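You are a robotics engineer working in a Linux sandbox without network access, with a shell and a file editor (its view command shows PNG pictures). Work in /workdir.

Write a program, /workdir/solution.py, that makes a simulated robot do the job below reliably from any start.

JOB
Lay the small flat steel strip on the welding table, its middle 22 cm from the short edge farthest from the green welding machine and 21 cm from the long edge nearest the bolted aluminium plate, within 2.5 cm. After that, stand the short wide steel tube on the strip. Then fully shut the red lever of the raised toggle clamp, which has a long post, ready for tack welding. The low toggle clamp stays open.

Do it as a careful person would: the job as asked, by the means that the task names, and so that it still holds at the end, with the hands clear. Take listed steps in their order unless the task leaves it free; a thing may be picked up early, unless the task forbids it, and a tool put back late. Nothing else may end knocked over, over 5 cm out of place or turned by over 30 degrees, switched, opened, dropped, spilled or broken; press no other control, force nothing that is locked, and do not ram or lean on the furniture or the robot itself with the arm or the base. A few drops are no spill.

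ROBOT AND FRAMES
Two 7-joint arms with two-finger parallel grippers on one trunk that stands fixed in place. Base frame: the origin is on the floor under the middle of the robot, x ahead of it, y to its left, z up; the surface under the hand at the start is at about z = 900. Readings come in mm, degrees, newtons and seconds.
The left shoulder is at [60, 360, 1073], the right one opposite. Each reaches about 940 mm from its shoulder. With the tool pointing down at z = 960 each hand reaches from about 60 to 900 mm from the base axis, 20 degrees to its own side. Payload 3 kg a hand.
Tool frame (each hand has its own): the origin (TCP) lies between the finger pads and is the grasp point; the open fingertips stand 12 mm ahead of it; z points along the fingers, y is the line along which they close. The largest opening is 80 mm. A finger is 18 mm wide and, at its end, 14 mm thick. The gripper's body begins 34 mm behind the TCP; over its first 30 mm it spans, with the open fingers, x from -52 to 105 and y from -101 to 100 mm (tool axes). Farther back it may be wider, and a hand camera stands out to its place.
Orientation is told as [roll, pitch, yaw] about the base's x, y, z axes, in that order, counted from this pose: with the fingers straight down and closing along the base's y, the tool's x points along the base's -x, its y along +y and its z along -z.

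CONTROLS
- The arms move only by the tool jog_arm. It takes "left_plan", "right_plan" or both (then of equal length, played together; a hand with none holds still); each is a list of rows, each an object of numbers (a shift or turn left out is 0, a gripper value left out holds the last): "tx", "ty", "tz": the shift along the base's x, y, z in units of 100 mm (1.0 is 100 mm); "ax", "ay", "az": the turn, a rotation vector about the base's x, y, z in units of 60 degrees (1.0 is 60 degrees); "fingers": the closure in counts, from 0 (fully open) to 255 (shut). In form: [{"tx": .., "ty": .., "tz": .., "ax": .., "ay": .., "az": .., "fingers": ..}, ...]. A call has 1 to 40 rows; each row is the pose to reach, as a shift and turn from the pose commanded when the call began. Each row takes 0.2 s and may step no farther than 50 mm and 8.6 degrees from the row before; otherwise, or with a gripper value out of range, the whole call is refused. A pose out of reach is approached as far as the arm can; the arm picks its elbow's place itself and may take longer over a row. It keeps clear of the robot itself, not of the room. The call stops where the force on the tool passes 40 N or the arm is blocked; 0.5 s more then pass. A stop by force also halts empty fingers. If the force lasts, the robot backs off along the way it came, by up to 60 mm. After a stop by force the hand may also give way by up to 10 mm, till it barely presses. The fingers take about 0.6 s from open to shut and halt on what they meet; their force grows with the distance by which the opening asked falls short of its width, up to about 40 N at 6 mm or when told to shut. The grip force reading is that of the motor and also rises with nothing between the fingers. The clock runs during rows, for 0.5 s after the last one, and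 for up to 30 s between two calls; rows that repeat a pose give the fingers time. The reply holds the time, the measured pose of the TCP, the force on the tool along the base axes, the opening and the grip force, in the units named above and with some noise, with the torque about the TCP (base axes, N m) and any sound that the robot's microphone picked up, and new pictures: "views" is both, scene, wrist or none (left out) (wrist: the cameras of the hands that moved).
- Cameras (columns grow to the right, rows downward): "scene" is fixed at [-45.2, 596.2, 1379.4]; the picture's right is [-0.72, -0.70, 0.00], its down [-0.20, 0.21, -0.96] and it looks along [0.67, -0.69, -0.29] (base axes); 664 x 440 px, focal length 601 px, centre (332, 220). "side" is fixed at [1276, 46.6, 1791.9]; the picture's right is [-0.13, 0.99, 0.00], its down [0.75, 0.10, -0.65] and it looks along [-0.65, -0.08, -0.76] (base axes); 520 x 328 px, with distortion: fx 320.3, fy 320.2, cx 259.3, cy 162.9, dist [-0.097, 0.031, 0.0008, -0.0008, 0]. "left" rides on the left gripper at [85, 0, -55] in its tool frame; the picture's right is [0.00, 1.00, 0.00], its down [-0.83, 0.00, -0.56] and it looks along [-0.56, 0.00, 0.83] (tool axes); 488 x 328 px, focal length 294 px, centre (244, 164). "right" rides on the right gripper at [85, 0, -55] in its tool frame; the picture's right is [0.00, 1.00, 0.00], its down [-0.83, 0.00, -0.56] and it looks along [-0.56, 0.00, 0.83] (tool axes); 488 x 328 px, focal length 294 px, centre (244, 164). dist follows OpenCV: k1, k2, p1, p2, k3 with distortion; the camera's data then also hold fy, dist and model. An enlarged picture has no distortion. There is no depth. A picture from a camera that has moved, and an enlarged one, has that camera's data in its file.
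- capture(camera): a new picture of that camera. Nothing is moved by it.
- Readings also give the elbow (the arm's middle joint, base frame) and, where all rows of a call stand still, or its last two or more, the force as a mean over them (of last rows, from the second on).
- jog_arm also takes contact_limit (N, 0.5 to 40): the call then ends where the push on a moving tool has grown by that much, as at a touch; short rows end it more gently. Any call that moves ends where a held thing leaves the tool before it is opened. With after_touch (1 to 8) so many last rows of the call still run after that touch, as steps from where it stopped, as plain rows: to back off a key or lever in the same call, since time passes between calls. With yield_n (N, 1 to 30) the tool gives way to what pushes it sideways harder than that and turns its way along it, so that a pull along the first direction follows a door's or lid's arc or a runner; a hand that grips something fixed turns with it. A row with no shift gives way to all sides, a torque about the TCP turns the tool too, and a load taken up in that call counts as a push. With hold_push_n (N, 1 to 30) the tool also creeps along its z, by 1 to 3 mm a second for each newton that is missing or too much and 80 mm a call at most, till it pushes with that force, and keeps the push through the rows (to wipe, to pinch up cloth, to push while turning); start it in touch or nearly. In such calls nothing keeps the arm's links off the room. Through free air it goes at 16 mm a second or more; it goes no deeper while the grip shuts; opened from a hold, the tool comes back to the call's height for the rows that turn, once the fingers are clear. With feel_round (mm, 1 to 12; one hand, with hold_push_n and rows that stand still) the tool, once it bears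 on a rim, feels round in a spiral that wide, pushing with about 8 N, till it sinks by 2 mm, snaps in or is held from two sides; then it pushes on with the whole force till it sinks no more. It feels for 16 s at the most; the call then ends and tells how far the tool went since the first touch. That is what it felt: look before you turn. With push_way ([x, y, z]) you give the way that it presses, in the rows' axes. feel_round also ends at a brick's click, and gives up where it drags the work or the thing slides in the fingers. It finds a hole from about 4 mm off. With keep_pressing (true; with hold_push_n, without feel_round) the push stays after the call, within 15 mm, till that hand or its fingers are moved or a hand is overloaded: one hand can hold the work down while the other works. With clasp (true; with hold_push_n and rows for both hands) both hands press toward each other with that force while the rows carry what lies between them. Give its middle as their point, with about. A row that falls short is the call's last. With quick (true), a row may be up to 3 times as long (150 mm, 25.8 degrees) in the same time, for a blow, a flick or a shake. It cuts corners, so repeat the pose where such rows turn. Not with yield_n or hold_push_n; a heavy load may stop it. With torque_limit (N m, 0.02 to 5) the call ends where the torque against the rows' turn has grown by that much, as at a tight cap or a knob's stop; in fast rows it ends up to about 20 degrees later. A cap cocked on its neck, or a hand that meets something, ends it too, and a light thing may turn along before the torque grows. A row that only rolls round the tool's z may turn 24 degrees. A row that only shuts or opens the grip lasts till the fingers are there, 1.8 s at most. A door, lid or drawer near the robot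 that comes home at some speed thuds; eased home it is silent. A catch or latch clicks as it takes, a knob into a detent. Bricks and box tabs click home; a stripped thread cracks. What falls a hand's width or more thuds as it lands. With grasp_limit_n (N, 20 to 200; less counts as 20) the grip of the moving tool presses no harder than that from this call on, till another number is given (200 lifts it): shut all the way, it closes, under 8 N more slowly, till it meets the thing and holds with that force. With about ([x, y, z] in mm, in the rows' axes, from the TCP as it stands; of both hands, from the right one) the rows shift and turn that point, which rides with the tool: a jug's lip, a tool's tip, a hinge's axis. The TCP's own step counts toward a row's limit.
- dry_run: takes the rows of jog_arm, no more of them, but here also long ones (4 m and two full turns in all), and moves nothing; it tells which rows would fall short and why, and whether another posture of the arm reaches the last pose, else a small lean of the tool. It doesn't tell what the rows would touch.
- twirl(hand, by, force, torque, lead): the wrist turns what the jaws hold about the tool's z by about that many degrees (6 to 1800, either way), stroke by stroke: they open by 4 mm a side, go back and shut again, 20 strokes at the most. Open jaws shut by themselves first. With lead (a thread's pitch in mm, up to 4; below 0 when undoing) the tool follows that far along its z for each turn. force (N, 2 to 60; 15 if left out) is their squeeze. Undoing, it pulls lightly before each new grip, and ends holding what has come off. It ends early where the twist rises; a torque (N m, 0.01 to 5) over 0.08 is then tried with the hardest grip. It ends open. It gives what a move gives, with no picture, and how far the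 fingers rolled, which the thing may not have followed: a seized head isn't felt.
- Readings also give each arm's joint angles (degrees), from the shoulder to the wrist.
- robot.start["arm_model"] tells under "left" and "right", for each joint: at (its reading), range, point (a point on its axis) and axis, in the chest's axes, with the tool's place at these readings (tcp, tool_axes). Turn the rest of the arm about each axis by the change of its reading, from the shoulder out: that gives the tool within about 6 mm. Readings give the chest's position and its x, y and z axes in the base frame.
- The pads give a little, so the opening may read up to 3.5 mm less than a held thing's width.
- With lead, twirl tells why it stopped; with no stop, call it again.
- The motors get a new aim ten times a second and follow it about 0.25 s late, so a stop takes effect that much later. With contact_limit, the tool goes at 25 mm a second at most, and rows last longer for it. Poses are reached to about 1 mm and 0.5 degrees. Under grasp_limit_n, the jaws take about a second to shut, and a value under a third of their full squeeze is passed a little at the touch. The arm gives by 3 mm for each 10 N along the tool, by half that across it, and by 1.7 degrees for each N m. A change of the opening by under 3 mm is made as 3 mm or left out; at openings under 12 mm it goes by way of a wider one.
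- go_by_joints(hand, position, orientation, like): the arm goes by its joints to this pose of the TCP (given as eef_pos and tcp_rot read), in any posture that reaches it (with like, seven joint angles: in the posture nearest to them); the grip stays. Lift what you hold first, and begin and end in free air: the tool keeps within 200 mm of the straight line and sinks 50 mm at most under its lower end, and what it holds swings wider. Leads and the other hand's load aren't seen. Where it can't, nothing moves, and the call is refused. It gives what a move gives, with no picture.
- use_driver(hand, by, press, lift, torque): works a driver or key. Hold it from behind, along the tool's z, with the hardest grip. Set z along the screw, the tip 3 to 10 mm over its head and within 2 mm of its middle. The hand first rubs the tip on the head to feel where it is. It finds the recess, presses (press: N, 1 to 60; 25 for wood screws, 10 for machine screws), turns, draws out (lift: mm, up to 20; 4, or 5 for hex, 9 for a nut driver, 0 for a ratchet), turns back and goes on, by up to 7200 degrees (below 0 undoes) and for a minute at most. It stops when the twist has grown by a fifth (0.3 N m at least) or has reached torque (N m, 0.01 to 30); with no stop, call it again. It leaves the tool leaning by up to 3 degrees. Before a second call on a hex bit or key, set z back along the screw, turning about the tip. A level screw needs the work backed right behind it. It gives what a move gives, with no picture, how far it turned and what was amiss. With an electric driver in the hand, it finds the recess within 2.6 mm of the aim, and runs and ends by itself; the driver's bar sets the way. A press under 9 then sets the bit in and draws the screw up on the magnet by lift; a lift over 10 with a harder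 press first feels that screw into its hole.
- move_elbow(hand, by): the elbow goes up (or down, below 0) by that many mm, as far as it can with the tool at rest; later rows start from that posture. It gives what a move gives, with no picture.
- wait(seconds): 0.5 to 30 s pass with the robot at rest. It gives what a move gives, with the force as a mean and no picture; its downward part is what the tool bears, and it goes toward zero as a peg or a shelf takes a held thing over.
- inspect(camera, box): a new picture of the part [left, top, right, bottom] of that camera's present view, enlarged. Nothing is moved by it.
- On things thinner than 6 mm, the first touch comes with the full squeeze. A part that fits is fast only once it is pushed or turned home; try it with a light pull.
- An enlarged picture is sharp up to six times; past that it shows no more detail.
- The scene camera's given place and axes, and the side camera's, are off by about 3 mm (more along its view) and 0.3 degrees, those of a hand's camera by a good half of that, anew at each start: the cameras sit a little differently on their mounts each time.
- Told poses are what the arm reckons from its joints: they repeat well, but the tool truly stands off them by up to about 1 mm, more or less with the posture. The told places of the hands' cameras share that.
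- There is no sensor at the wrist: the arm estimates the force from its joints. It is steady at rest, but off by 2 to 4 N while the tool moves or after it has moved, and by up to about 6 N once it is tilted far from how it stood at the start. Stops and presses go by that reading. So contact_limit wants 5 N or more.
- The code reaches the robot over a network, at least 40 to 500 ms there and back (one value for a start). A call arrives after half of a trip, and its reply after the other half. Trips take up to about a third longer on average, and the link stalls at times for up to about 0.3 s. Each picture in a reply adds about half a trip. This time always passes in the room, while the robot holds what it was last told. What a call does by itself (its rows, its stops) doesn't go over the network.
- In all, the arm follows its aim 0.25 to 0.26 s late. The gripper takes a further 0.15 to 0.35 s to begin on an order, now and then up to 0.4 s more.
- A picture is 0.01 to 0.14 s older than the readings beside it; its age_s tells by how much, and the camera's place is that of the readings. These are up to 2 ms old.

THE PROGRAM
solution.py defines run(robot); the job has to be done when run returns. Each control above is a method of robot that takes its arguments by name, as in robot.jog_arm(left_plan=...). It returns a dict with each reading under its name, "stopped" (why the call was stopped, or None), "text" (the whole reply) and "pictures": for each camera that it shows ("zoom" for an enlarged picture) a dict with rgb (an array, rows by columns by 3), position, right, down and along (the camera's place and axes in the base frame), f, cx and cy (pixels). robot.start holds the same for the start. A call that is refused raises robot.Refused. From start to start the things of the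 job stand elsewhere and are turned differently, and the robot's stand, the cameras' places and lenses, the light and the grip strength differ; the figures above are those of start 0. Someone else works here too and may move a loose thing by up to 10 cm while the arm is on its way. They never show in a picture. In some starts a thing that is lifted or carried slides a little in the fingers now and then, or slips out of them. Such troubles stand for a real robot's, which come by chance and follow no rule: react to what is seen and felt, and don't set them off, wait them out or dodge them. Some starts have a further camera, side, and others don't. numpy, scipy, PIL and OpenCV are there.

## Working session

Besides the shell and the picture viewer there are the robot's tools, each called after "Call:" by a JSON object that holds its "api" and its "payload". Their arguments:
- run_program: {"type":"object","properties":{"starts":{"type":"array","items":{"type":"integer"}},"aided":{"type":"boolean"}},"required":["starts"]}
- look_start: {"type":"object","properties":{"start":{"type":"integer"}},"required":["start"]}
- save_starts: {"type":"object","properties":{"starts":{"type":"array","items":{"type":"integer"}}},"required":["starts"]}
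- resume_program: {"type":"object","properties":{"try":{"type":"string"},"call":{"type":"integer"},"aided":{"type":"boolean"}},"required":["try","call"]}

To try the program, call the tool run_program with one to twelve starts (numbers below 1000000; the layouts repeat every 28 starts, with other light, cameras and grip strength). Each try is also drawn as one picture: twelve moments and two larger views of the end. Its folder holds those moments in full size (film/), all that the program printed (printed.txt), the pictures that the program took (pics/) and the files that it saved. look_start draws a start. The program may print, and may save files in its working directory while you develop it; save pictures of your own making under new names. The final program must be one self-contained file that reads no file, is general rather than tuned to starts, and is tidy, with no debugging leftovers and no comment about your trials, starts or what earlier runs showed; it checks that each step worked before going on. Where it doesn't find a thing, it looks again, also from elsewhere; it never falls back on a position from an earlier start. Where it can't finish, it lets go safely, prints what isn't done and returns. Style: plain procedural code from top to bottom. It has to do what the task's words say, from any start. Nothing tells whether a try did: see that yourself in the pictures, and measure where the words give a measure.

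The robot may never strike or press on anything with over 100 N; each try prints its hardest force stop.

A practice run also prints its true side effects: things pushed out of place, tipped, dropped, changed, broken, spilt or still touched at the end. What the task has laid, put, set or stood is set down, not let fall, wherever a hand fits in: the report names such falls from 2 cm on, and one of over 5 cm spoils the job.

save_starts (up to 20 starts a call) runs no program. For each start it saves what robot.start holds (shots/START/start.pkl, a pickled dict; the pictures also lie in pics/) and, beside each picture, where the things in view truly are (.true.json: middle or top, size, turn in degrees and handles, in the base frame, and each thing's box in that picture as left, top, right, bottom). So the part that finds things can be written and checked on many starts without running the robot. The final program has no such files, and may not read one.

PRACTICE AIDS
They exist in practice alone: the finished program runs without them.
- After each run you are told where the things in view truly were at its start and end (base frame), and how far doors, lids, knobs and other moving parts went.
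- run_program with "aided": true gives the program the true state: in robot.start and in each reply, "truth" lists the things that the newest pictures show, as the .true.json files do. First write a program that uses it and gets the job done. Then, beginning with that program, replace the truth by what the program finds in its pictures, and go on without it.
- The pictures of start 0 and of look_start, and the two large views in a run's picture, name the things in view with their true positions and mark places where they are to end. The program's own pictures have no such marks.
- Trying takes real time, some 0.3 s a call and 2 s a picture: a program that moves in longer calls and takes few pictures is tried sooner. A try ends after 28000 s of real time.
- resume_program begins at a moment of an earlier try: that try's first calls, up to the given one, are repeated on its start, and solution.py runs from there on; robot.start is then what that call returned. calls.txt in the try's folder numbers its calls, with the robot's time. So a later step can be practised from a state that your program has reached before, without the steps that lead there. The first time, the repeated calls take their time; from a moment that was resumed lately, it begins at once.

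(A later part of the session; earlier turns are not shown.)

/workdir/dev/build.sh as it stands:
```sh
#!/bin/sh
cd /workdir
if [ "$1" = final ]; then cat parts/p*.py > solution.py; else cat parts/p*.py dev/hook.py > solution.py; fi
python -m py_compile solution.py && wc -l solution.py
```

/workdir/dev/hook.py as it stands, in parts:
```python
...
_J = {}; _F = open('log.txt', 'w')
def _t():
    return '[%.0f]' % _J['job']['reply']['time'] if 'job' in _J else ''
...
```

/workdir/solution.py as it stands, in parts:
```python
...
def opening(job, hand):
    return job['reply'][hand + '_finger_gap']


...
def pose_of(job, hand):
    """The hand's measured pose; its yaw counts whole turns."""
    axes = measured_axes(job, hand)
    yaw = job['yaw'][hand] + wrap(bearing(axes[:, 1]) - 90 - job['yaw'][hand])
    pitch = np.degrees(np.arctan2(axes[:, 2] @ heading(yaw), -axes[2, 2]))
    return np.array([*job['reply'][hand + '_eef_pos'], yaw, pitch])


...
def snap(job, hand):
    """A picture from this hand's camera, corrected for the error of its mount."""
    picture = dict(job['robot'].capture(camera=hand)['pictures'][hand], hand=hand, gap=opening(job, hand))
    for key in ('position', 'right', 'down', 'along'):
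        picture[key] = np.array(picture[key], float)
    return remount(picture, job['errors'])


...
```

Call:
{"api": "run_program", "payload": {"starts": [181114,328676,331311,176795,175088,481103,566776,540105,894397,238173]}}

```text
start 181114: the program ran to its end; ended at 255 s after 109 calls; force stops 0; side effects: none; picture: runs/023_start181114/film.png
truly, at the start (base frame, mm): steel coupon middle [409.0, -208.0, 903.0], turned -180.0 degrees; welding table rear corner top [550.0, -110.0, 900.0], turned 90.0 degrees; tube offcut middle [894.0, -207.0, 915.0], turned -76.0 degrees; raised bench clamp lever middle [456.0, 107.0, 1080.0], turned to 0.7 degrees (shut 118.0, open 0.0); raised bench clamp pad middle [528.0, -34.0, 1074.0], turned to -0.0 degrees (shut -25.0, open 35.0); low bench clamp pad middle [641.0, -51.0, 988.0], turned to -0.0 degrees (shut -25.0, open 35.0); raised bench clamp arm middle [488.0, 44.0, 1049.0], turned to 0.5 degrees (shut 0.0, open 43.0); low bench clamp lever middle [561.0, 100.0, 1033.0], turned to 0.3 degrees (shut 104.0, open 0.0); low bench clamp arm middle [598.0, 30.0, 986.0], turned to 0.1 degrees (shut 0.0, open 28.0); raised bench clamp middle [438.0, 141.0, 935.0], turned 117.0 degrees; black pointer cone middle [372.0, -327.0, 928.0], turned 90.0 degrees; pendant power switch middle [888.0, -136.0, 964.0], turned to 12.0 degrees (shut -12.0, open 12.0); torch nozzle middle [814.0, -396.0, 917.0], turned -62.0 degrees; low bench clamp middle [539.0, 140.0, 911.0], turned 118.0 degrees
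truly, at the end (base frame, mm): steel coupon middle [546.0, -50.0, 903.0], turned 176.0 degrees; welding table rear corner top [550.0, -110.0, 900.0], turned 90.0 degrees; tube offcut middle [547.0, -49.0, 921.0], turned -75.0 degrees; raised bench clamp lever middle [436.0, 144.0, 1012.0], turned to 118.2 degrees (shut 118.0, open 0.0); black pointer cone middle [372.0, -327.0, 928.0], turned 90.0 degrees
truly, parts that move: raised bench clamp lever turns from 118 (shut) to 0 (open) degrees: 0.7 at the start, 0.7 to 118.2 on the way, 118.2 at the end; raised bench clamp pad turns from -25 (shut) to 35 (open) degrees: -0 at the start, -0 to -0 on the way, 0 at the end; low bench clamp pad turns from -25 (shut) to 35 (open) degrees: -0 at the start, -0 to -0 on the way, -0 at the end; raised bench clamp arm turns from 0 (shut) to 43 (open) degrees: 0.5 at the start, 0.5 to 42.4 on the way, 42.3 at the end; low bench clamp lever turns from 104 (shut) to 0 (open) degrees: 0.3 at the start, 0.3 to 0.3 on the way, 0.3 at the end; low bench clamp arm turns from 0 (shut) to 28 (open) degrees: 0.1 at the start, 0.1 to 0.1 on the way, 0.1 at the end; pendant power switch turns from -12 (shut) to 12 (open) degrees: 12 at the start, 12 to 12 on the way, 12 at the end; emergency stop button slides from 0 (shut) to 5 (open) mm: 0 at the start, 0 to 0 on the way, 0 at the end

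start 328676: the program ran to its end; ended at 191 s after 77 calls; force stops 0; side effects: none; picture: runs/023_start328676/film.png
truly, at the start (base frame, mm): steel coupon middle [521.0, -201.0, 903.0], turned -180.0 degrees; welding table rear corner top [600.0, -110.0, 900.0], turned 90.0 degrees; tube offcut middle [909.0, -223.0, 915.0], turned -125.0 degrees; raised bench clamp lever middle [506.0, 106.0, 1080.0], turned to 0.7 degrees (shut 118.0, open 0.0); raised bench clamp arm middle [538.0, 44.0, 1049.0], turned to 0.5 degrees (shut 0.0, open 43.0); raised bench clamp pad middle [578.0, -34.0, 1074.0], turned to -0.0 degrees (shut -25.0, open 35.0); low bench clamp lever middle [611.0, 100.0, 1033.0], turned to 0.3 degrees (shut 104.0, open 0.0); raised bench clamp middle [488.0, 141.0, 935.0], turned 117.0 degrees; low bench clamp arm middle [648.0, 30.0, 986.0], turned to 0.1 degrees (shut 0.0, open 28.0); low bench clamp middle [589.0, 140.0, 911.0], turned 118.0 degrees
truly, at the end (base frame, mm): steel coupon middle [597.0, -50.0, 903.0], turned 177.0 degrees; welding table rear corner top [600.0, -110.0, 900.0], turned 90.0 degrees; tube offcut middle [598.0, -51.0, 921.0], turned -85.0 degrees; raised bench clamp lever middle [486.0, 144.0, 1012.0], turned to 118.2 degrees (shut 118.0, open 0.0); black pointer cone middle [423.0, -327.0, 928.0], turned 90.0 degrees
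truly, parts that move: raised bench clamp lever turns from 118 (shut) to 0 (open) degrees: 0.7 at the start, 0.7 to 118.2 on the way, 118.2 at the end; raised bench clamp arm turns from 0 (shut) to 43 (open) degrees: 0.5 at the start, 0.5 to 42.4 on the way, 42.3 at the end; raised bench clamp pad turns from -25 (shut) to 35 (open) degrees: -0 at the start, -0 to -0 on the way, 0 at the end; low bench clamp lever turns from 104 (shut) to 0 (open) degrees: 0.3 at the start, 0.3 to 0.3 on the way, 0.3 at the end; low bench clamp arm turns from 0 (shut) to 28 (open) degrees: 0.1 at the start, 0.1 to 0.1 on the way, 0.1 at the end; low bench clamp pad turns from -25 (shut) to 35 (open) degrees: -0 at the start, -0 to -0 on the way, -0 at the end; emergency stop button slides from 0 (shut) to 5 (open) mm: 0 at the start, 0 to 0 on the way, 0 at the end; torch trigger turns from 0 (shut) to 9 (open) degrees: -0 at the start, -0 to -0 on the way, -0 at the end

start 331311: the program ran to its end; ended at 184 s after 75 calls; force stops 0; side effects: none; picture: runs/023_start331311/film.png
truly, at the start (base frame, mm): steel coupon middle [409.0, -187.0, 903.0], turned -180.0 degrees; welding table rear corner top [500.0, -160.0, 900.0], turned 90.0 degrees; tube offcut middle [805.0, -340.0, 915.0], turned 174.0 degrees; raised bench clamp lever middle [406.0, 57.0, 1080.0], turned to 0.7 degrees (shut 118.0, open 0.0); low bench clamp lever middle [511.0, 50.0, 1033.0], turned to 0.3 degrees (shut 104.0, open 0.0); raised bench clamp arm middle [438.0, -6.0, 1049.0], turned to 0.5 degrees (shut 0.0, open 43.0); raised bench clamp pad middle [478.0, -84.0, 1074.0], turned to -0.0 degrees (shut -25.0, open 35.0); raised bench clamp middle [388.0, 91.0,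 935.0], turned 117.0 degrees; low bench clamp arm middle [548.0, -20.0, 986.0], turned to 0.1 degrees (shut 0.0, open 28.0); low bench clamp middle [489.0, 90.0, 911.0], turned 118.0 degrees; long stop pin middle [463.0, 139.0, 873.0], turned -90.0 degrees; low bench clamp pad middle [591.0, -101.0, 988.0], turned to -0.0 degrees (shut -25.0, open 35.0); long stop pin middle [565.0, 139.0, 873.0], turned -90.0 degrees; black pointer cone middle [322.0, -377.0, 928.0], turned 90.0 degrees
truly, at the end (base frame, mm): steel coupon middle [496.0, -102.0, 903.0], turned 175.0 degrees; welding table rear corner top [500.0, -160.0, 900.0], turned 90.0 degrees; tube offcut middle [496.0, -104.0, 921.0], turned -143.0 degrees; raised bench clamp lever middle [386.0, 94.0, 1012.0], turned to 118.2 degrees (shut 118.0, open 0.0); black pointer cone middle [322.0, -377.0, 928.0], turned 90.0 degrees
truly, parts that move: raised bench clamp lever turns from 118 (shut) to 0 (open) degrees: 0.7 at the start, 0.7 to 118.2 on the way, 118.2 at the end; low bench clamp lever turns from 104 (shut) to 0 (open) degrees: 0.3 at the start, 0.3 to 0.3 on the way, 0.3 at the end; raised bench clamp arm turns from 0 (shut) to 43 (open) degrees: 0.5 at the start, 0.5 to 42.4 on the way, 42.3 at the end; raised bench clamp pad turns from -25 (shut) to 35 (open) degrees: -0 at the start, -0 to -0 on the way, 0 at the end; low bench clamp arm turns from 0 (shut) to 28 (open) degrees: 0.1 at the start, 0.1 to 0.1 on the way, 0.1 at the end; low bench clamp pad turns from -25 (shut) to 35 (open) degrees: -0 at the start, -0 to -0 on the way, -0 at the end; emergency stop button slides from 0 (shut) to 5 (open) mm: 0 at the start, 0 to 0 on the way, 0 at the end; torch trigger turns from 0 (shut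) to 9 (open) degrees: -0 at the start, -0 to -0 on the way, -0 at the end

start 176795: the program ran to its end; ended at 185 s after 79 calls; force stops 0; side effects: none; picture: runs/023_start176795/film.png
truly, at the start (base frame, mm): steel coupon middle [638.0, -209.0, 903.0], turned -180.0 degrees; welding table rear corner top [600.0, -110.0, 900.0], turned 90.0 degrees; tube offcut middle [886.0, -230.0, 915.0], turned 4.0 degrees; raised bench clamp lever middle [506.0, 107.0, 1080.0], turned to 0.7 degrees (shut 118.0, open 0.0); raised bench clamp arm middle [538.0, 44.0, 1049.0], turned to 0.5 degrees (shut 0.0, open 43.0); low bench clamp lever middle [611.0, 100.0, 1033.0], turned to 0.3 degrees (shut 104.0, open 0.0); raised bench clamp pad middle [578.0, -34.0, 1074.0], turned to -0.0 degrees (shut -25.0, open 35.0); raised bench clamp middle [488.0, 141.0, 935.0], turned 117.0 degrees; low bench clamp arm middle [648.0, 30.0, 986.0], turned to 0.1 degrees (shut 0.0, open 28.0); low bench clamp pad middle [691.0, -51.0, 988.0], turned to -0.0 degrees (shut -25.0, open 35.0); low bench clamp middle [589.0, 140.0, 911.0], turned 118.0 degrees; black pointer cone middle [419.0, -317.0, 928.0], turned 90.0 degrees
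truly, at the end (base frame, mm): steel coupon middle [597.0, -50.0, 903.0], turned 176.0 degrees; welding table rear corner top [600.0, -110.0, 900.0], turned 90.0 degrees; tube offcut middle [597.0, -51.0, 921.0], turned 26.0 degrees; raised bench clamp lever middle [486.0, 144.0, 1012.0], turned to 118.2 degrees (shut 118.0, open 0.0); black pointer cone middle [419.0, -317.0, 928.0], turned 90.0 degrees
truly, parts that move: raised bench clamp lever turns from 118 (shut) to 0 (open) degrees: 0.7 at the start, 0.7 to 118.2 on the way, 118.2 at the end; raised bench clamp arm turns from 0 (shut) to 43 (open) degrees: 0.5 at the start, 0.5 to 42.4 on the way, 42.3 at the end; low bench clamp lever turns from 104 (shut) to 0 (open) degrees: 0.3 at the start, 0.3 to 0.3 on the way, 0.3 at the end; raised bench clamp pad turns from -25 (shut) to 35 (open) degrees: -0 at the start, -0 to -0 on the way, 0 at the end; low bench clamp arm turns from 0 (shut) to 28 (open) degrees: 0.1 at the start, 0.1 to 0.1 on the way, 0.1 at the end; low bench clamp pad turns from -25 (shut) to 35 (open) degrees: -0 at the start, -0 to -0 on the way, -0 at the end; emergency stop button slides from 0 (shut) to 5 (open) mm: 0 at the start, 0 to 0 on the way, 0 at the end; torch trigger turns from 0 (shut) to 9 (open) degrees: -0 at the start, -0 to -0 on the way, -0 at the end

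start 175088: the program ran to its end; ended at 335 s after 146 calls; force stops 0; side effects: none; picture: runs/023_start175088/film.png
truly, at the start (base frame, mm): steel coupon middle [741.0, -267.0, 903.0], turned 180.0 degrees; welding table rear corner top [650.0, -160.0, 900.0], turned 90.0 degrees; tube offcut middle [904.0, -348.0, 915.0], turned 29.0 degrees; raised bench clamp lever middle [556.0, 56.0, 1080.0], turned to 0.7 degrees (shut 118.0, open 0.0); raised bench clamp pad middle [628.0, -84.0, 1074.0], turned to -0.0 degrees (shut -25.0, open 35.0); raised bench clamp arm middle [588.0, -6.0, 1049.0], turned to 0.5 degrees (shut 0.0, open 43.0); low bench clamp lever middle [661.0, 50.0, 1033.0], turned to 0.3 degrees (shut 104.0, open 0.0); raised bench clamp middle [538.0, 91.0, 935.0], turned 117.0 degrees; black pointer cone middle [497.0, -251.0, 928.0], turned 90.0 degrees; low bench clamp pad middle [741.0, -101.0, 988.0], turned to -0.0 degrees (shut -25.0, open 35.0); low bench clamp middle [639.0, 90.0, 911.0], turned 118.0 degrees; low bench clamp arm middle [698.0, -20.0, 986.0], turned to 0.1 degrees (shut 0.0, open 28.0)
truly, at the end (base frame, mm): steel coupon middle [646.0, -100.0, 903.0], turned 170.0 degrees; welding table rear corner top [650.0, -160.0, 900.0], turned 90.0 degrees; tube offcut middle [647.0, -101.0, 921.0], turned 45.0 degrees; raised bench clamp lever middle [536.0, 94.0, 1012.0], turned to 118.2 degrees (shut 118.0, open 0.0); black pointer cone middle [497.0, -251.0, 928.0], turned 90.0 degrees
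truly, parts that move: raised bench clamp lever turns from 118 (shut) to 0 (open) degrees: 0.7 at the start, 0.7 to 118.2 on the way, 118.2 at the end; raised bench clamp pad turns from -25 (shut) to 35 (open) degrees: -0 at the start, -0 to -0 on the way, 0 at the end; raised bench clamp arm turns from 0 (shut) to 43 (open) degrees: 0.5 at the start, 0.5 to 42.4 on the way, 42.3 at the end; low bench clamp lever turns from 104 (shut) to 0 (open) degrees: 0.3 at the start, 0.3 to 0.3 on the way, 0.3 at the end; low bench clamp pad turns from -25 (shut) to 35 (open) degrees: -0 at the start, -0 to -0 on the way, -0 at the end; low bench clamp arm turns from 0 (shut) to 28 (open) degrees: 0.1 at the start, 0.1 to 0.1 on the way, 0.1 at the end; emergency stop button slides from 0 (shut) to 5 (open) mm: 0 at the start, 0 to 0 on the way, 0 at the end; torch trigger turns from 0 (shut) to 9 (open) degrees: -0 at the start, -0 to -0 on the way, -0 at the end

start 481103: the program ran to its end; ended at 276 s after 99 calls; force stops 0; side effects: none; picture: runs/023_start481103/film.png
truly, at the start (base frame, mm): steel coupon middle [587.0, -90.0, 903.0], turned -180.0 degrees; welding table rear corner top [650.0, -110.0, 900.0], turned 90.0 degrees; tube offcut middle [907.0, 13.0, 915.0], turned 61.0 degrees; raised bench clamp lever middle [556.0, 106.0, 1080.0], turned to 0.7 degrees (shut 118.0, open 0.0); raised bench clamp pad middle [628.0, -34.0, 1074.0], turned to -0.0 degrees (shut -25.0, open 35.0); raised bench clamp arm middle [588.0, 44.0, 1049.0], turned to 0.5 degrees (shut 0.0, open 43.0); low bench clamp lever middle [661.0, 100.0, 1033.0], turned to 0.3 degrees (shut 104.0, open 0.0); raised bench clamp middle [538.0, 141.0, 935.0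], turned 117.0 degrees; black pointer cone middle [497.0, -214.0, 928.0], turned 90.0 degrees; low bench clamp pad middle [741.0, -51.0, 988.0], turned to -0.0 degrees (shut -25.0, open 35.0); low bench clamp arm middle [698.0, 30.0, 986.0], turned to 0.1 degrees (shut 0.0, open 28.0)
truly, at the end (base frame, mm): steel coupon middle [647.0, -50.0, 903.0], turned 171.0 degrees; welding table rear corner top [650.0, -110.0, 900.0], turned 90.0 degrees; tube offcut middle [648.0, -52.0, 921.0], turned 117.0 degrees; raised bench clamp lever middle [536.0, 144.0, 1012.0], turned to 118.2 degrees (shut 118.0, open 0.0)
truly, parts that move: raised bench clamp lever turns from 118 (shut) to 0 (open) degrees: 0.7 at the start, 0.7 to 118.2 on the way, 118.2 at the end; raised bench clamp pad turns from -25 (shut) to 35 (open) degrees: -0 at the start, -0 to -0 on the way, 0 at the end; raised bench clamp arm turns from 0 (shut) to 43 (open) degrees: 0.5 at the start, 0.5 to 42.4 on the way, 42.3 at the end; low bench clamp lever turns from 104 (shut) to 0 (open) degrees: 0.3 at the start, 0.3 to 0.3 on the way, 0.3 at the end; low bench clamp pad turns from -25 (shut) to 35 (open) degrees: -0 at the start, -0 to -0 on the way, -0 at the end; low bench clamp arm turns from 0 (shut) to 28 (open) degrees: 0.1 at the start, 0.1 to 0.1 on the way, 0.1 at the end; emergency stop button slides from 0 (shut) to 5 (open) mm: 0 at the start, 0 to 0 on the way, 0 at the end; torch trigger turns from 0 (shut) to 9 (open) degrees: -0 at the start, -0 to -0 on the way, -0 at the end

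start 566776: the program ran to its end; ended at 171 s after 75 calls; force stops 0; side effects: none; picture: runs/023_start566776/film.png
truly, at the start (base frame, mm): steel coupon middle [604.0, -51.0, 903.0], turned -180.0 degrees; welding table rear corner top [650.0, -60.0, 900.0], turned 90.0 degrees; tube offcut middle [960.0, -194.0, 915.0], turned -149.0 degrees; raised bench clamp lever middle [556.0, 156.0, 1080.0], turned to 0.7 degrees (shut 118.0, open 0.0); raised bench clamp arm middle [588.0, 94.0, 1049.0], turned to 0.5 degrees (shut 0.0, open 43.0); low bench clamp lever middle [661.0, 150.0, 1033.0], turned to 0.3 degrees (shut 104.0, open 0.0); raised bench clamp pad middle [628.0, 16.0, 1074.0], turned to -0.0 degrees (shut -25.0, open 35.0); raised bench clamp middle [538.0, 191.0, 935.0], turned 117.0 degrees; black pointer cone middle [497.0, -153.0, 928.0], turned 90.0 degrees; low bench clamp arm middle [698.0, 80.0, 986.0], turned to 0.1 degrees (shut 0.0, open 28.0); low bench clamp middle [639.0, 190.0, 911.0], turned 118.0 degrees; long stop pin middle [613.0, 239.0, 873.0], turned -90.0 degrees; low bench clamp pad middle [741.0, -1.0, 988.0], turned to -0.0 degrees (shut -25.0, open 35.0)
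truly, at the end (base frame, mm): steel coupon middle [648.0, 0.0, 903.0], turned 170.0 degrees; welding table rear corner top [650.0, -60.0, 900.0], turned 90.0 degrees; tube offcut middle [648.0, 0.0, 921.0], turned -86.0 degrees; raised bench clamp lever middle [536.0, 194.0, 1012.0], turned to 118.2 degrees (shut 118.0, open 0.0)
truly, parts that move: raised bench clamp lever turns from 118 (shut) to 0 (open) degrees: 0.7 at the start, 0.7 to 118.2 on the way, 118.2 at the end; raised bench clamp arm turns from 0 (shut) to 43 (open) degrees: 0.5 at the start, 0.5 to 42.4 on the way, 42.3 at the end; low bench clamp lever turns from 104 (shut) to 0 (open) degrees: 0.3 at the start, 0.3 to 0.3 on the way, 0.3 at the end; raised bench clamp pad turns from -25 (shut) to 35 (open) degrees: -0 at the start, -0 to -0 on the way, 0 at the end; low bench clamp arm turns from 0 (shut) to 28 (open) degrees: 0.1 at the start, 0.1 to 0.1 on the way, 0.1 at the end; low bench clamp pad turns from -25 (shut) to 35 (open) degrees: -0 at the start, -0 to -0 on the way, -0 at the end; emergency stop button slides from 0 (shut) to 5 (open) mm: 0 at the start, 0 to 0 on the way, 0 at the end; torch trigger turns from 0 (shut) to 9 (open) degrees: -0 at the start, -0 to -0 on the way, -0 at the end

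start 540105: the program ran to its end; ended at 179 s after 79 calls; force stops 0; side effects: none; picture: runs/023_start540105/film.png
truly, at the start (base frame, mm): steel coupon middle [594.0, -38.0, 903.0], turned 180.0 degrees; welding table rear corner top [650.0, -60.0, 900.0], turned 90.0 degrees; tube offcut middle [826.0, -33.0, 915.0], turned 32.0 degrees; raised bench clamp lever middle [556.0, 156.0, 1080.0], turned to 0.7 degrees (shut 118.0, open 0.0); raised bench clamp pad middle [628.0, 16.0, 1074.0], turned to -0.0 degrees (shut -25.0, open 35.0); raised bench clamp arm middle [588.0, 94.0, 1049.0], turned to 0.5 degrees (shut 0.0, open 43.0); raised bench clamp middle [538.0, 191.0, 935.0], turned 117.0 degrees; low bench clamp lever middle [661.0, 150.0, 1033.0], turned to 0.3 degrees (shut 104.0, open 0.0); black pointer cone middle [474.0, -272.0, 928.0], turned 90.0 degrees; low bench clamp middle [639.0, 190.0, 911.0], turned 118.0 degrees; low bench clamp pad middle [741.0, -1.0, 988.0], turned to -0.0 degrees (shut -25.0, open 35.0); low bench clamp arm middle [698.0, 80.0, 986.0], turned to 0.1 degrees (shut 0.0, open 28.0); long stop pin middle [613.0, 239.0, 873.0], turned -90.0 degrees
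truly, at the end (base frame, mm): steel coupon middle [647.0, 0.0, 903.0], turned 172.0 degrees; welding table rear corner top [650.0, -60.0, 900.0], turned 90.0 degrees; tube offcut middle [648.0, 2.0, 921.0], turned 20.0 degrees; raised bench clamp lever middle [536.0, 194.0, 1012.0], turned to 118.2 degrees (shut 118.0, open 0.0); black pointer cone middle [474.0, -272.0, 928.0], turned 90.0 degrees
truly, parts that move: raised bench clamp lever turns from 118 (shut) to 0 (open) degrees: 0.7 at the start, 0.7 to 118.2 on the way, 118.2 at the end; raised bench clamp pad turns from -25 (shut) to 35 (open) degrees: -0 at the start, -0 to -0 on the way, 0 at the end; raised bench clamp arm turns from 0 (shut) to 43 (open) degrees: 0.5 at the start, 0.5 to 42.4 on the way, 42.3 at the end; low bench clamp lever turns from 104 (shut) to 0 (open) degrees: 0.3 at the start, 0.3 to 0.3 on the way, 0.3 at the end; low bench clamp pad turns from -25 (shut) to 35 (open) degrees: -0 at the start, -0 to -0 on the way, -0 at the end; low bench clamp arm turns from 0 (shut) to 28 (open) degrees: 0.1 at the start, 0.1 to 0.1 on the way, 0.1 at the end; emergency stop button slides from 0 (shut) to 5 (open) mm: 0 at the start, 0 to 0 on the way, 0 at the end; torch trigger turns from 0 (shut) to 9 (open) degrees: -0 at the start, -0 to -0 on the way, -0 at the end

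start 894397: the program ran to its end; ended at 236 s after 94 calls; force stops 0; side effects: none; picture: runs/023_start894397/film.png
truly, at the start (base frame, mm): steel coupon middle [809.0, -137.0, 903.0], turned 180.0 degrees; welding table rear corner top [700.0, -160.0, 900.0], turned 90.0 degrees; tube offcut middle [933.0, -131.0, 915.0], turned 78.0 degrees; raised bench clamp lever middle [606.0, 56.0, 1080.0], turned to 0.7 degrees (shut 118.0, open 0.0); raised bench clamp pad middle [678.0, -84.0, 1074.0], turned to -0.0 degrees (shut -25.0, open 35.0); raised bench clamp arm middle [638.0, -6.0, 1049.0], turned to 0.5 degrees (shut 0.0, open 43.0); low bench clamp lever middle [711.0, 50.0, 1033.0], turned to 0.3 degrees (shut 104.0, open 0.0); raised bench clamp middle [588.0, 91.0, 935.0], turned 117.0 degrees; black pointer cone middle [547.0, -268.0, 928.0], turned 90.0 degrees; low bench clamp middle [689.0, 90.0, 911.0], turned 118.0 degrees; low bench clamp arm middle [748.0, -20.0, 986.0], turned to 0.1 degrees (shut 0.0, open 28.0); low bench clamp pad middle [791.0, -101.0, 988.0], turned to -0.0 degrees (shut -25.0, open 35.0); long stop pin middle [663.0, 139.0, 873.0], turned -90.0 degrees
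truly, at the end (base frame, mm): steel coupon middle [697.0, -99.0, 903.0], turned 171.0 degrees; welding table rear corner top [700.0, -160.0, 900.0], turned 90.0 degrees; tube offcut middle [697.0, -99.0, 921.0], turned 99.0 degrees; raised bench clamp lever middle [586.0, 94.0, 1012.0], turned to 118.2 degrees (shut 118.0, open 0.0)
truly, parts that move: raised bench clamp lever turns from 118 (shut) to 0 (open) degrees: 0.7 at the start, 0.7 to 118.2 on the way, 118.2 at the end; raised bench clamp pad turns from -25 (shut) to 35 (open) degrees: -0 at the start, -0 to -0 on the way, 0 at the end; raised bench clamp arm turns from 0 (shut) to 43 (open) degrees: 0.5 at the start, 0.5 to 42.4 on the way, 42.3 at the end; low bench clamp lever turns from 104 (shut) to 0 (open) degrees: 0.3 at the start, 0.3 to 0.3 on the way, 0.3 at the end; low bench clamp arm turns from 0 (shut) to 28 (open) degrees: 0.1 at the start, 0.1 to 0.1 on the way, 0.1 at the end; low bench clamp pad turns from -25 (shut) to 35 (open) degrees: -0 at the start, -0 to -0 on the way, -0 at the end; torch trigger turns from 0 (shut) to 9 (open) degrees: -0 at the start, -0 to -0 on the way, -0 at the end; pendant power switch turns from -12 (shut) to 12 (open) degrees: 12 at the start, 12 to 12 on the way, 12 at the end

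start 238173: the program ran to its end; ended at 188 s after 79 calls; force stops 0; side effects: none; picture: runs/023_start238173/film.png
truly, at the start (base frame, mm): steel coupon middle [552.0, -68.0, 903.0], turned -180.0 degrees; welding table rear corner top [650.0, -110.0, 900.0], turned 90.0 degrees; tube offcut middle [906.0, -150.0, 915.0], turned 87.0 degrees; raised bench clamp lever middle [556.0, 107.0, 1080.0], turned to 0.7 degrees (shut 118.0, open 0.0); raised bench clamp pad middle [628.0, -34.0, 1074.0], turned to -0.0 degrees (shut -25.0, open 35.0); raised bench clamp arm middle [588.0, 44.0, 1049.0], turned to 0.5 degrees (shut 0.0, open 43.0); low bench clamp pad middle [741.0, -51.0, 988.0], turned to -0.0 degrees (shut -25.0, open 35.0); low bench clamp lever middle [661.0, 100.0, 1033.0], turned to 0.3 degrees (shut 104.0, open 0.0); black pointer cone middle [497.0, -317.0, 928.0], turned 90.0 degrees; low bench clamp arm middle [698.0, 30.0, 986.0], turned to 0.1 degrees (shut 0.0, open 28.0); raised bench clamp middle [538.0, 141.0, 935.0], turned 117.0 degrees
truly, at the end (base frame, mm): steel coupon middle [646.0, -49.0, 903.0], turned 171.0 degrees; welding table rear corner top [650.0, -110.0, 900.0], turned 90.0 degrees; tube offcut middle [646.0, -50.0, 921.0], turned 109.0 degrees; raised bench clamp lever middle [536.0, 144.0, 1012.0], turned to 118.2 degrees (shut 118.0, open 0.0); black pointer cone middle [497.0, -317.0, 928.0], turned 90.0 degrees
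truly, parts that move: raised bench clamp lever turns from 118 (shut) to 0 (open) degrees: 0.7 at the start, 0.7 to 118.2 on the way, 118.2 at the end; raised bench clamp pad turns from -25 (shut) to 35 (open) degrees: -0 at the start, -0 to -0 on the way, 0 at the end; raised bench clamp arm turns from 0 (shut) to 43 (open) degrees: 0.5 at the start, 0.5 to 42.4 on the way, 42.3 at the end; low bench clamp pad turns from -25 (shut) to 35 (open) degrees: -0 at the start, -0 to -0 on the way, -0 at the end; low bench clamp lever turns from 104 (shut) to 0 (open) degrees: 0.3 at the start, 0.3 to 0.3 on the way, 0.3 at the end; low bench clamp arm turns from 0 (shut) to 28 (open) degrees: 0.1 at the start, 0.1 to 0.1 on the way, 0.1 at the end; emergency stop button slides from 0 (shut) to 5 (open) mm: 0 at the start, 0 to 0 on the way, 0 at the end; torch trigger turns from 0 (shut) to 9 (open) degrees: -0 at the start, -0 to -0 on the way, -0 at the end
```

```bash
cd /workdir/runs; cat 02[123]_*/printed.txt | sort | uniq -c; ls 023_start175088/pics | head -8; cat 023_start175088/pics/$(ls 023_start175088/pics | grep json | sed -n 18p) | head -c 700; echo; python - <<'EOF'
import glob,re
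for d in sorted(glob.glob('02[123]_*')):
    L=[l.split() for l in open(d+'/calls.txt') if l.strip()]
    s='';n=0
    for l in L:
        if l[-1]=='capture': s+=f'{n}c '; n=0
        else: n+=1
    s=s.split()
    print(d[4:],int(d[9:])%28,len(L),' '.join(s[12:]),n)
EOF
```

```text
000_left.json
000_left.png
000_right.json
000_right.png
000_scene.json
000_scene.png
000_side.json
000_side.png
{"position": [697.5, -181.8, 1325.0], "right": [0.2574, -0.9663, 0.0023], "down": [-0.9662, -0.2574, -0.0165], "along": [0.0165, 0.0021, -0.9999], "f": 294.2, "cx": 244.0, "cy": 164.0, "age_s": 0.047}
start187494 6 77 2c 13c 4c 12c 12c 1c 1
start192586 2 77 4c 13c 2c 12c 12c 1c 1
start211414 14 75 2c 13c 2c 12c 12c 1c 1
start385697 25 92 4c 11c 1c 2c 13c 2c 12c 10c 1c 1
start479377 17 95 1c 2c 13c 4c 12c 2c 12c 12c 1c 1
start629878 18 97 4c 13c 4c 12c 4c 12c 12c 1c 1
start727772 24 95 2c 13c 4c 12c 4c 12c 12c 1c 1
start901199 19 79 1c 2c 13c 4c 12c 12c 1c 1
start294627 11 94 1c 2c 9c 1c 2c 13c 4c 12c 12c 1c 1
start327822 26 75 2c 13c 4c 12c 10c 1c 1
start382517 9 95 1c 2c 13c 4c 12c 4c 12c 10c 1c 1
start445755 23 77 1c 2c 13c 2c 12c 12c 1c 1
start459787 27 75 2c 13c 4c 12c 10c 1c 1
start523454 22 77 2c 13c 1c 2c 12c 12c 1c 1
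start558060 20 112 1c 4c 10c 1c 2c 11c 1c 2c 13c 2c 12c 12c 1c 1
start794460 16 96 1c 4c 9c 1c 4c 13c 2c 12c 12c 1c 1
start875449 1 95 4c 13c 4c 12c 4c 12c 10c 1c 1
start958644 8 79 4c 13c 4c 12c 12c 1c 1
start175088 4 146 4c 8c 1c 2c 12c 1c 2c 10c 1c 2c 13c 1c 2c 13c 4c 12c 12c 1c 1
start176795 3 79 4c 13c 4c 12c 12c 1c 1
start181114 10 109 4c 11c 1c 2c 9c 1c 2c 13c 4c 12c 10c 1c 1
start238173 5 79 1c 4c 13c 2c 12c 12c 1c 1
start328676 12 77 4c 13c 2c 12c 12c 1c 1
start331311 15 75 2c 13c 2c 12c 12c 1c 1
start481103 7 99 2c 13c 5c 12c 7c 12c 12c 1c 1
start540105 13 79 1c 2c 13c 4c 12c 12c 1c 1
start566776 0 75 2c 13c 2c 12c 12c 1c 1
start894397 21 94 1c 2c 9c 1c 2c 13c 4c 12c 12c 1c 1
```

View /workdir/runs/023_start175088/film.png

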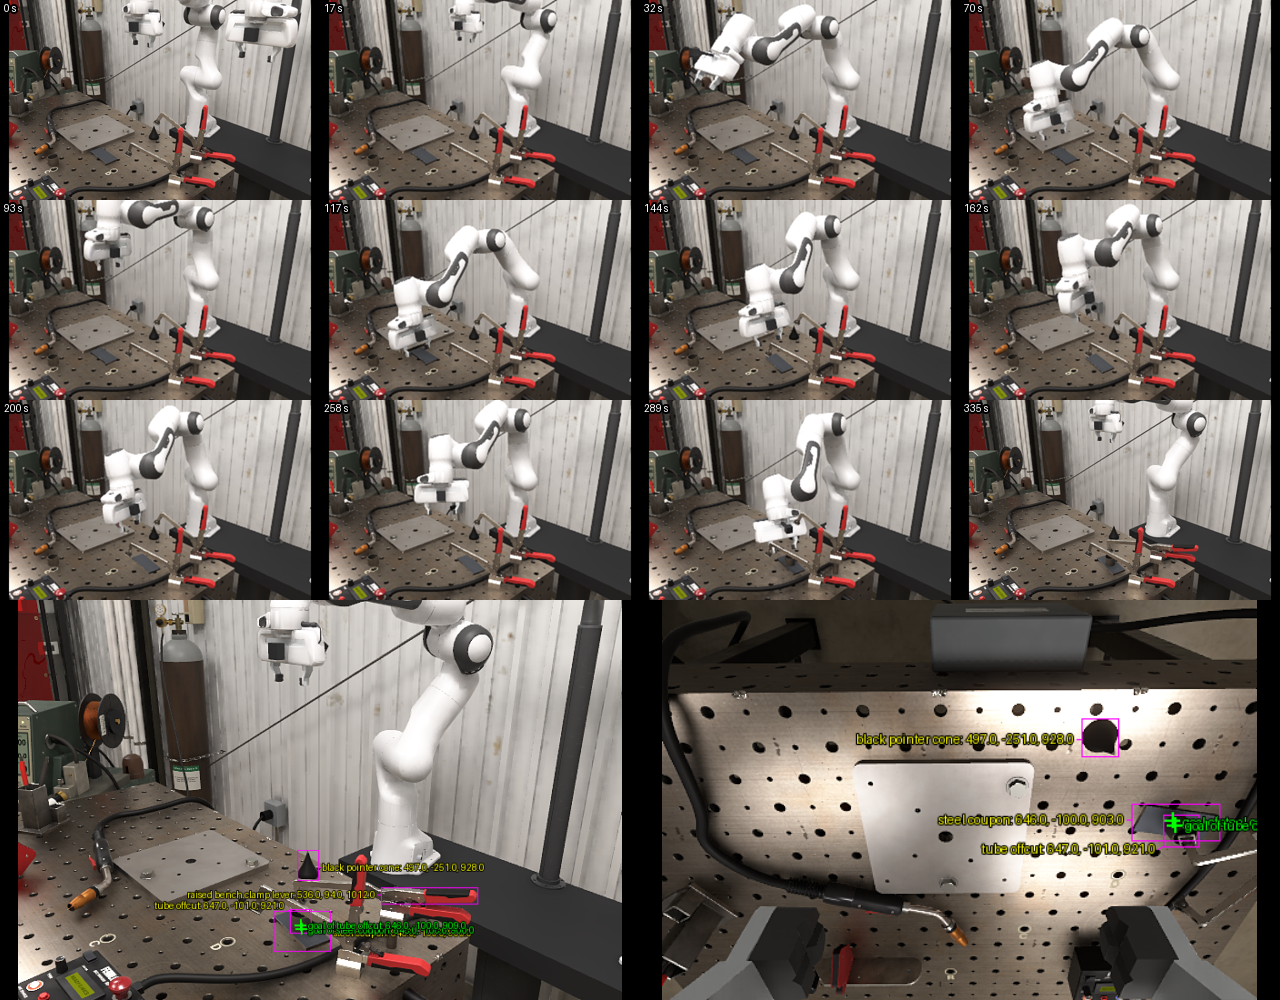

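```bash
cd /workdir; cp solution.py dev/final_v1.py; cat > dev/inject2.py <<'EOF'

# ======== development: watch the strip in the fingers
_mv1 = move
def move(job, hand, ways, **k):
    r = _mv1(job, hand, ways, **k)
    if 44 < _J.get('g', 0) < 55 or 44 < opening(job, hand) < 55:
        q = job['reply']
        print(_t(), 'hold', pose_of(job, hand), 'gap', opening(job, hand), 'grip', q[hand + '_grip_force'], 'F', q[hand + '_ft_force'], 'M', q[hand + '_moment'], (q['stopped'] or '')[-40:], '|', [l for l in q['text'].splitlines() if 'sound' in l or 'heard' in l], file=_F, flush=True)
        snap(job, hand)
    _J['g'] = opening(job, hand)
    return r
_tr = transfer
def transfer(job, kind, aside):
    if kind == 'tube': raise RuntimeError('enough')
    return _tr(job, kind, aside)
EOF
dev/build.sh; cat dev/inject2.py >> solution.py
```

```text
1138 solution.py
```

Call:
{"api": "run_program", "payload": {"starts": [175088,181114,558060]}}

```text
start 175088: the program ran to its end; ended at 90 s after 52 calls; force stops 0; side effects: none; picture: runs/024_start175088/film.png
truly, at the start (base frame, mm): steel coupon middle [741.0, -267.0, 903.0], turned 180.0 degrees; welding table rear corner top [650.0, -160.0, 900.0], turned 90.0 degrees; tube offcut middle [904.0, -348.0, 915.0], turned 29.0 degrees; raised bench clamp lever middle [556.0, 56.0, 1080.0], turned to 0.7 degrees (shut 118.0, open 0.0); raised bench clamp pad middle [628.0, -84.0, 1074.0], turned to -0.0 degrees (shut -25.0, open 35.0); raised bench clamp arm middle [588.0, -6.0, 1049.0], turned to 0.5 degrees (shut 0.0, open 43.0); low bench clamp lever middle [661.0, 50.0, 1033.0], turned to 0.3 degrees (shut 104.0, open 0.0); raised bench clamp middle [538.0, 91.0, 935.0],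 turned 117.0 degrees; black pointer cone middle [497.0, -251.0, 928.0], turned 90.0 degrees; low bench clamp pad middle [741.0, -101.0, 988.0], turned to -0.0 degrees (shut -25.0, open 35.0); low bench clamp middle [639.0, 90.0, 911.0], turned 118.0 degrees; low bench clamp arm middle [698.0, -20.0, 986.0], turned to 0.1 degrees (shut 0.0, open 28.0)
truly, at the end (base frame, mm): steel coupon middle [647.0, -102.0, 903.0], turned 174.0 degrees; welding table rear corner top [650.0, -160.0, 900.0], turned 90.0 degrees; tube offcut middle [904.0, -348.0, 915.0], turned 29.0 degrees; raised bench clamp lever middle [556.0, 56.0, 1080.0], turned to 0.7 degrees (shut 118.0, open 0.0); black pointer cone middle [497.0, -251.0, 928.0], turned 90.0 degrees
truly, parts that move: raised bench clamp lever turns from 118 (shut) to 0 (open) degrees: 0.7 at the start, 0.7 to 0.7 on the way, 0.7 at the end; raised bench clamp pad turns from -25 (shut) to 35 (open) degrees: -0 at the start, -0 to -0 on the way, -0 at the end; raised bench clamp arm turns from 0 (shut) to 43 (open) degrees: 0.5 at the start, 0.5 to 0.5 on the way, 0.5 at the end; low bench clamp lever turns from 104 (shut) to 0 (open) degrees: 0.3 at the start, 0.3 to 0.3 on the way, 0.3 at the end; low bench clamp pad turns from -25 (shut) to 35 (open) degrees: -0 at the start, -0 to -0 on the way, -0 at the end; low bench clamp arm turns from 0 (shut) to 28 (open) degrees: 0.1 at the start, 0.1 to 0.1 on the way, 0.1 at the end; emergency stop button slides from 0 (shut) to 5 (open) mm: 0 at the start, 0 to 0 on the way, 0 at the end; torch trigger turns from 0 (shut) to 9 (open) degrees: -0 at the start, -0 to -0 on the way, -0 at the end
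Stopped, because enough. Not done: stand the tube on it, shut the raised clamp.
cpu 20 [90]

start 181114: the program ran to its end; ended at 91 s after 50 calls; force stops 0; side effects: none; picture: runs/024_start181114/film.png
truly, at the start (base frame, mm): steel coupon middle [409.0, -208.0, 903.0], turned -180.0 degrees; welding table rear corner top [550.0, -110.0, 900.0], turned 90.0 degrees; tube offcut middle [894.0, -207.0, 915.0], turned -76.0 degrees; raised bench clamp lever middle [456.0, 107.0, 1080.0], turned to 0.7 degrees (shut 118.0, open 0.0); raised bench clamp pad middle [528.0, -34.0, 1074.0], turned to -0.0 degrees (shut -25.0, open 35.0); low bench clamp pad middle [641.0, -51.0, 988.0], turned to -0.0 degrees (shut -25.0, open 35.0); raised bench clamp arm middle [488.0, 44.0, 1049.0], turned to 0.5 degrees (shut 0.0, open 43.0); low bench clamp lever middle [561.0, 100.0, 1033.0], turned to 0.3 degrees (shut 104.0, open 0.0); low bench clamp arm middle [598.0, 30.0, 986.0], turned to 0.1 degrees (shut 0.0, open 28.0); raised bench clamp middle [438.0, 141.0, 935.0], turned 117.0 degrees; black pointer cone middle [372.0, -327.0, 928.0], turned 90.0 degrees; pendant power switch middle [888.0, -136.0, 964.0], turned to 12.0 degrees (shut -12.0, open 12.0); torch nozzle middle [814.0, -396.0, 917.0], turned -62.0 degrees; low bench clamp middle [539.0, 140.0, 911.0], turned 118.0 degrees
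truly, at the end (base frame, mm): steel coupon middle [546.0, -50.0, 903.0], turned 176.0 degrees; welding table rear corner top [550.0, -110.0, 900.0], turned 90.0 degrees; tube offcut middle [894.0, -207.0, 915.0], turned -76.0 degrees; raised bench clamp lever middle [456.0, 107.0, 1080.0], turned to 0.7 degrees (shut 118.0, open 0.0); black pointer cone middle [372.0, -327.0, 928.0], turned 90.0 degrees
truly, parts that move: raised bench clamp lever turns from 118 (shut) to 0 (open) degrees: 0.7 at the start, 0.7 to 0.7 on the way, 0.7 at the end; raised bench clamp pad turns from -25 (shut) to 35 (open) degrees: -0 at the start, -0 to -0 on the way, -0 at the end; low bench clamp pad turns from -25 (shut) to 35 (open) degrees: -0 at the start, -0 to -0 on the way, -0 at the end; raised bench clamp arm turns from 0 (shut) to 43 (open) degrees: 0.5 at the start, 0.5 to 0.5 on the way, 0.5 at the end; low bench clamp lever turns from 104 (shut) to 0 (open) degrees: 0.3 at the start, 0.3 to 0.3 on the way, 0.3 at the end; low bench clamp arm turns from 0 (shut) to 28 (open) degrees: 0.1 at the start, 0.1 to 0.1 on the way, 0.1 at the end; pendant power switch turns from -12 (shut) to 12 (open) degrees: 12 at the start, 12 to 12 on the way, 12 at the end; emergency stop button slides from 0 (shut) to 5 (open) mm: 0 at the start, 0 to 0 on the way, 0 at the end
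Stopped, because enough. Not done: stand the tube on it, shut the raised clamp.
cpu 15 [91]

start 558060: the program ran to its end; ended at 176 s after 97 calls; force stops 0; side effects: none; picture: runs/024_start558060/film.png
truly, at the start (base frame, mm): steel coupon middle [525.0, -72.0, 903.0], turned 180.0 degrees; welding table rear corner top [650.0, -110.0, 900.0], turned 90.0 degrees; tube offcut middle [945.0, -283.0, 915.0], turned -99.0 degrees; raised bench clamp lever middle [556.0, 106.0, 1080.0], turned to 0.7 degrees (shut 118.0, open 0.0); raised bench clamp arm middle [588.0, 44.0, 1049.0], turned to 0.5 degrees (shut 0.0, open 43.0); low bench clamp lever middle [661.0, 100.0, 1033.0], turned to 0.3 degrees (shut 104.0, open 0.0); raised bench clamp pad middle [628.0, -34.0, 1074.0], turned to -0.0 degrees (shut -25.0, open 35.0); raised bench clamp middle [538.0, 141.0, 935.0], turned 117.0 degrees; black pointer cone middle [497.0, -214.0, 928.0], turned 90.0 degrees; low bench clamp middle [639.0, 140.0, 911.0], turned 118.0 degrees; low bench clamp arm middle [698.0, 30.0, 986.0], turned to 0.1 degrees (shut 0.0, open 28.0); long stop pin middle [613.0, 189.0, 873.0], turned -90.0 degrees; low bench clamp pad middle [741.0, -51.0, 988.0], turned to -0.0 degrees (shut -25.0, open 35.0)
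truly, at the end (base frame, mm): steel coupon middle [646.0, -50.0, 903.0], turned 177.0 degrees; welding table rear corner top [650.0, -110.0, 900.0], turned 90.0 degrees; tube offcut middle [945.0, -283.0, 915.0], turned -99.0 degrees; raised bench clamp lever middle [556.0, 106.0, 1080.0], turned to 0.7 degrees (shut 118.0, open 0.0)
truly, parts that move: raised bench clamp lever turns from 118 (shut) to 0 (open) degrees: 0.7 at the start, 0.7 to 0.7 on the way, 0.7 at the end; raised bench clamp arm turns from 0 (shut) to 43 (open) degrees: 0.5 at the start, 0.5 to 0.5 on the way, 0.5 at the end; low bench clamp lever turns from 104 (shut) to 0 (open) degrees: 0.3 at the start, 0.3 to 0.3 on the way, 0.3 at the end; raised bench clamp pad turns from -25 (shut) to 35 (open) degrees: -0 at the start, -0 to -0 on the way, -0 at the end; low bench clamp arm turns from 0 (shut) to 28 (open) degrees: 0.1 at the start, 0.1 to 0.1 on the way, 0.1 at the end; low bench clamp pad turns from -25 (shut) to 35 (open) degrees: -0 at the start, -0 to -0 on the way, -0 at the end; emergency stop button slides from 0 (shut) to 5 (open) mm: 0 at the start, 0 to 0 on the way, 0 at the end; torch trigger turns from 0 (shut) to 9 (open) degrees: -0 at the start, -0 to -0 on the way, -0 at the end
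Stopped, because enough. Not done: stand the tube on it, shut the raised clamp.
cpu 38 [176]
```

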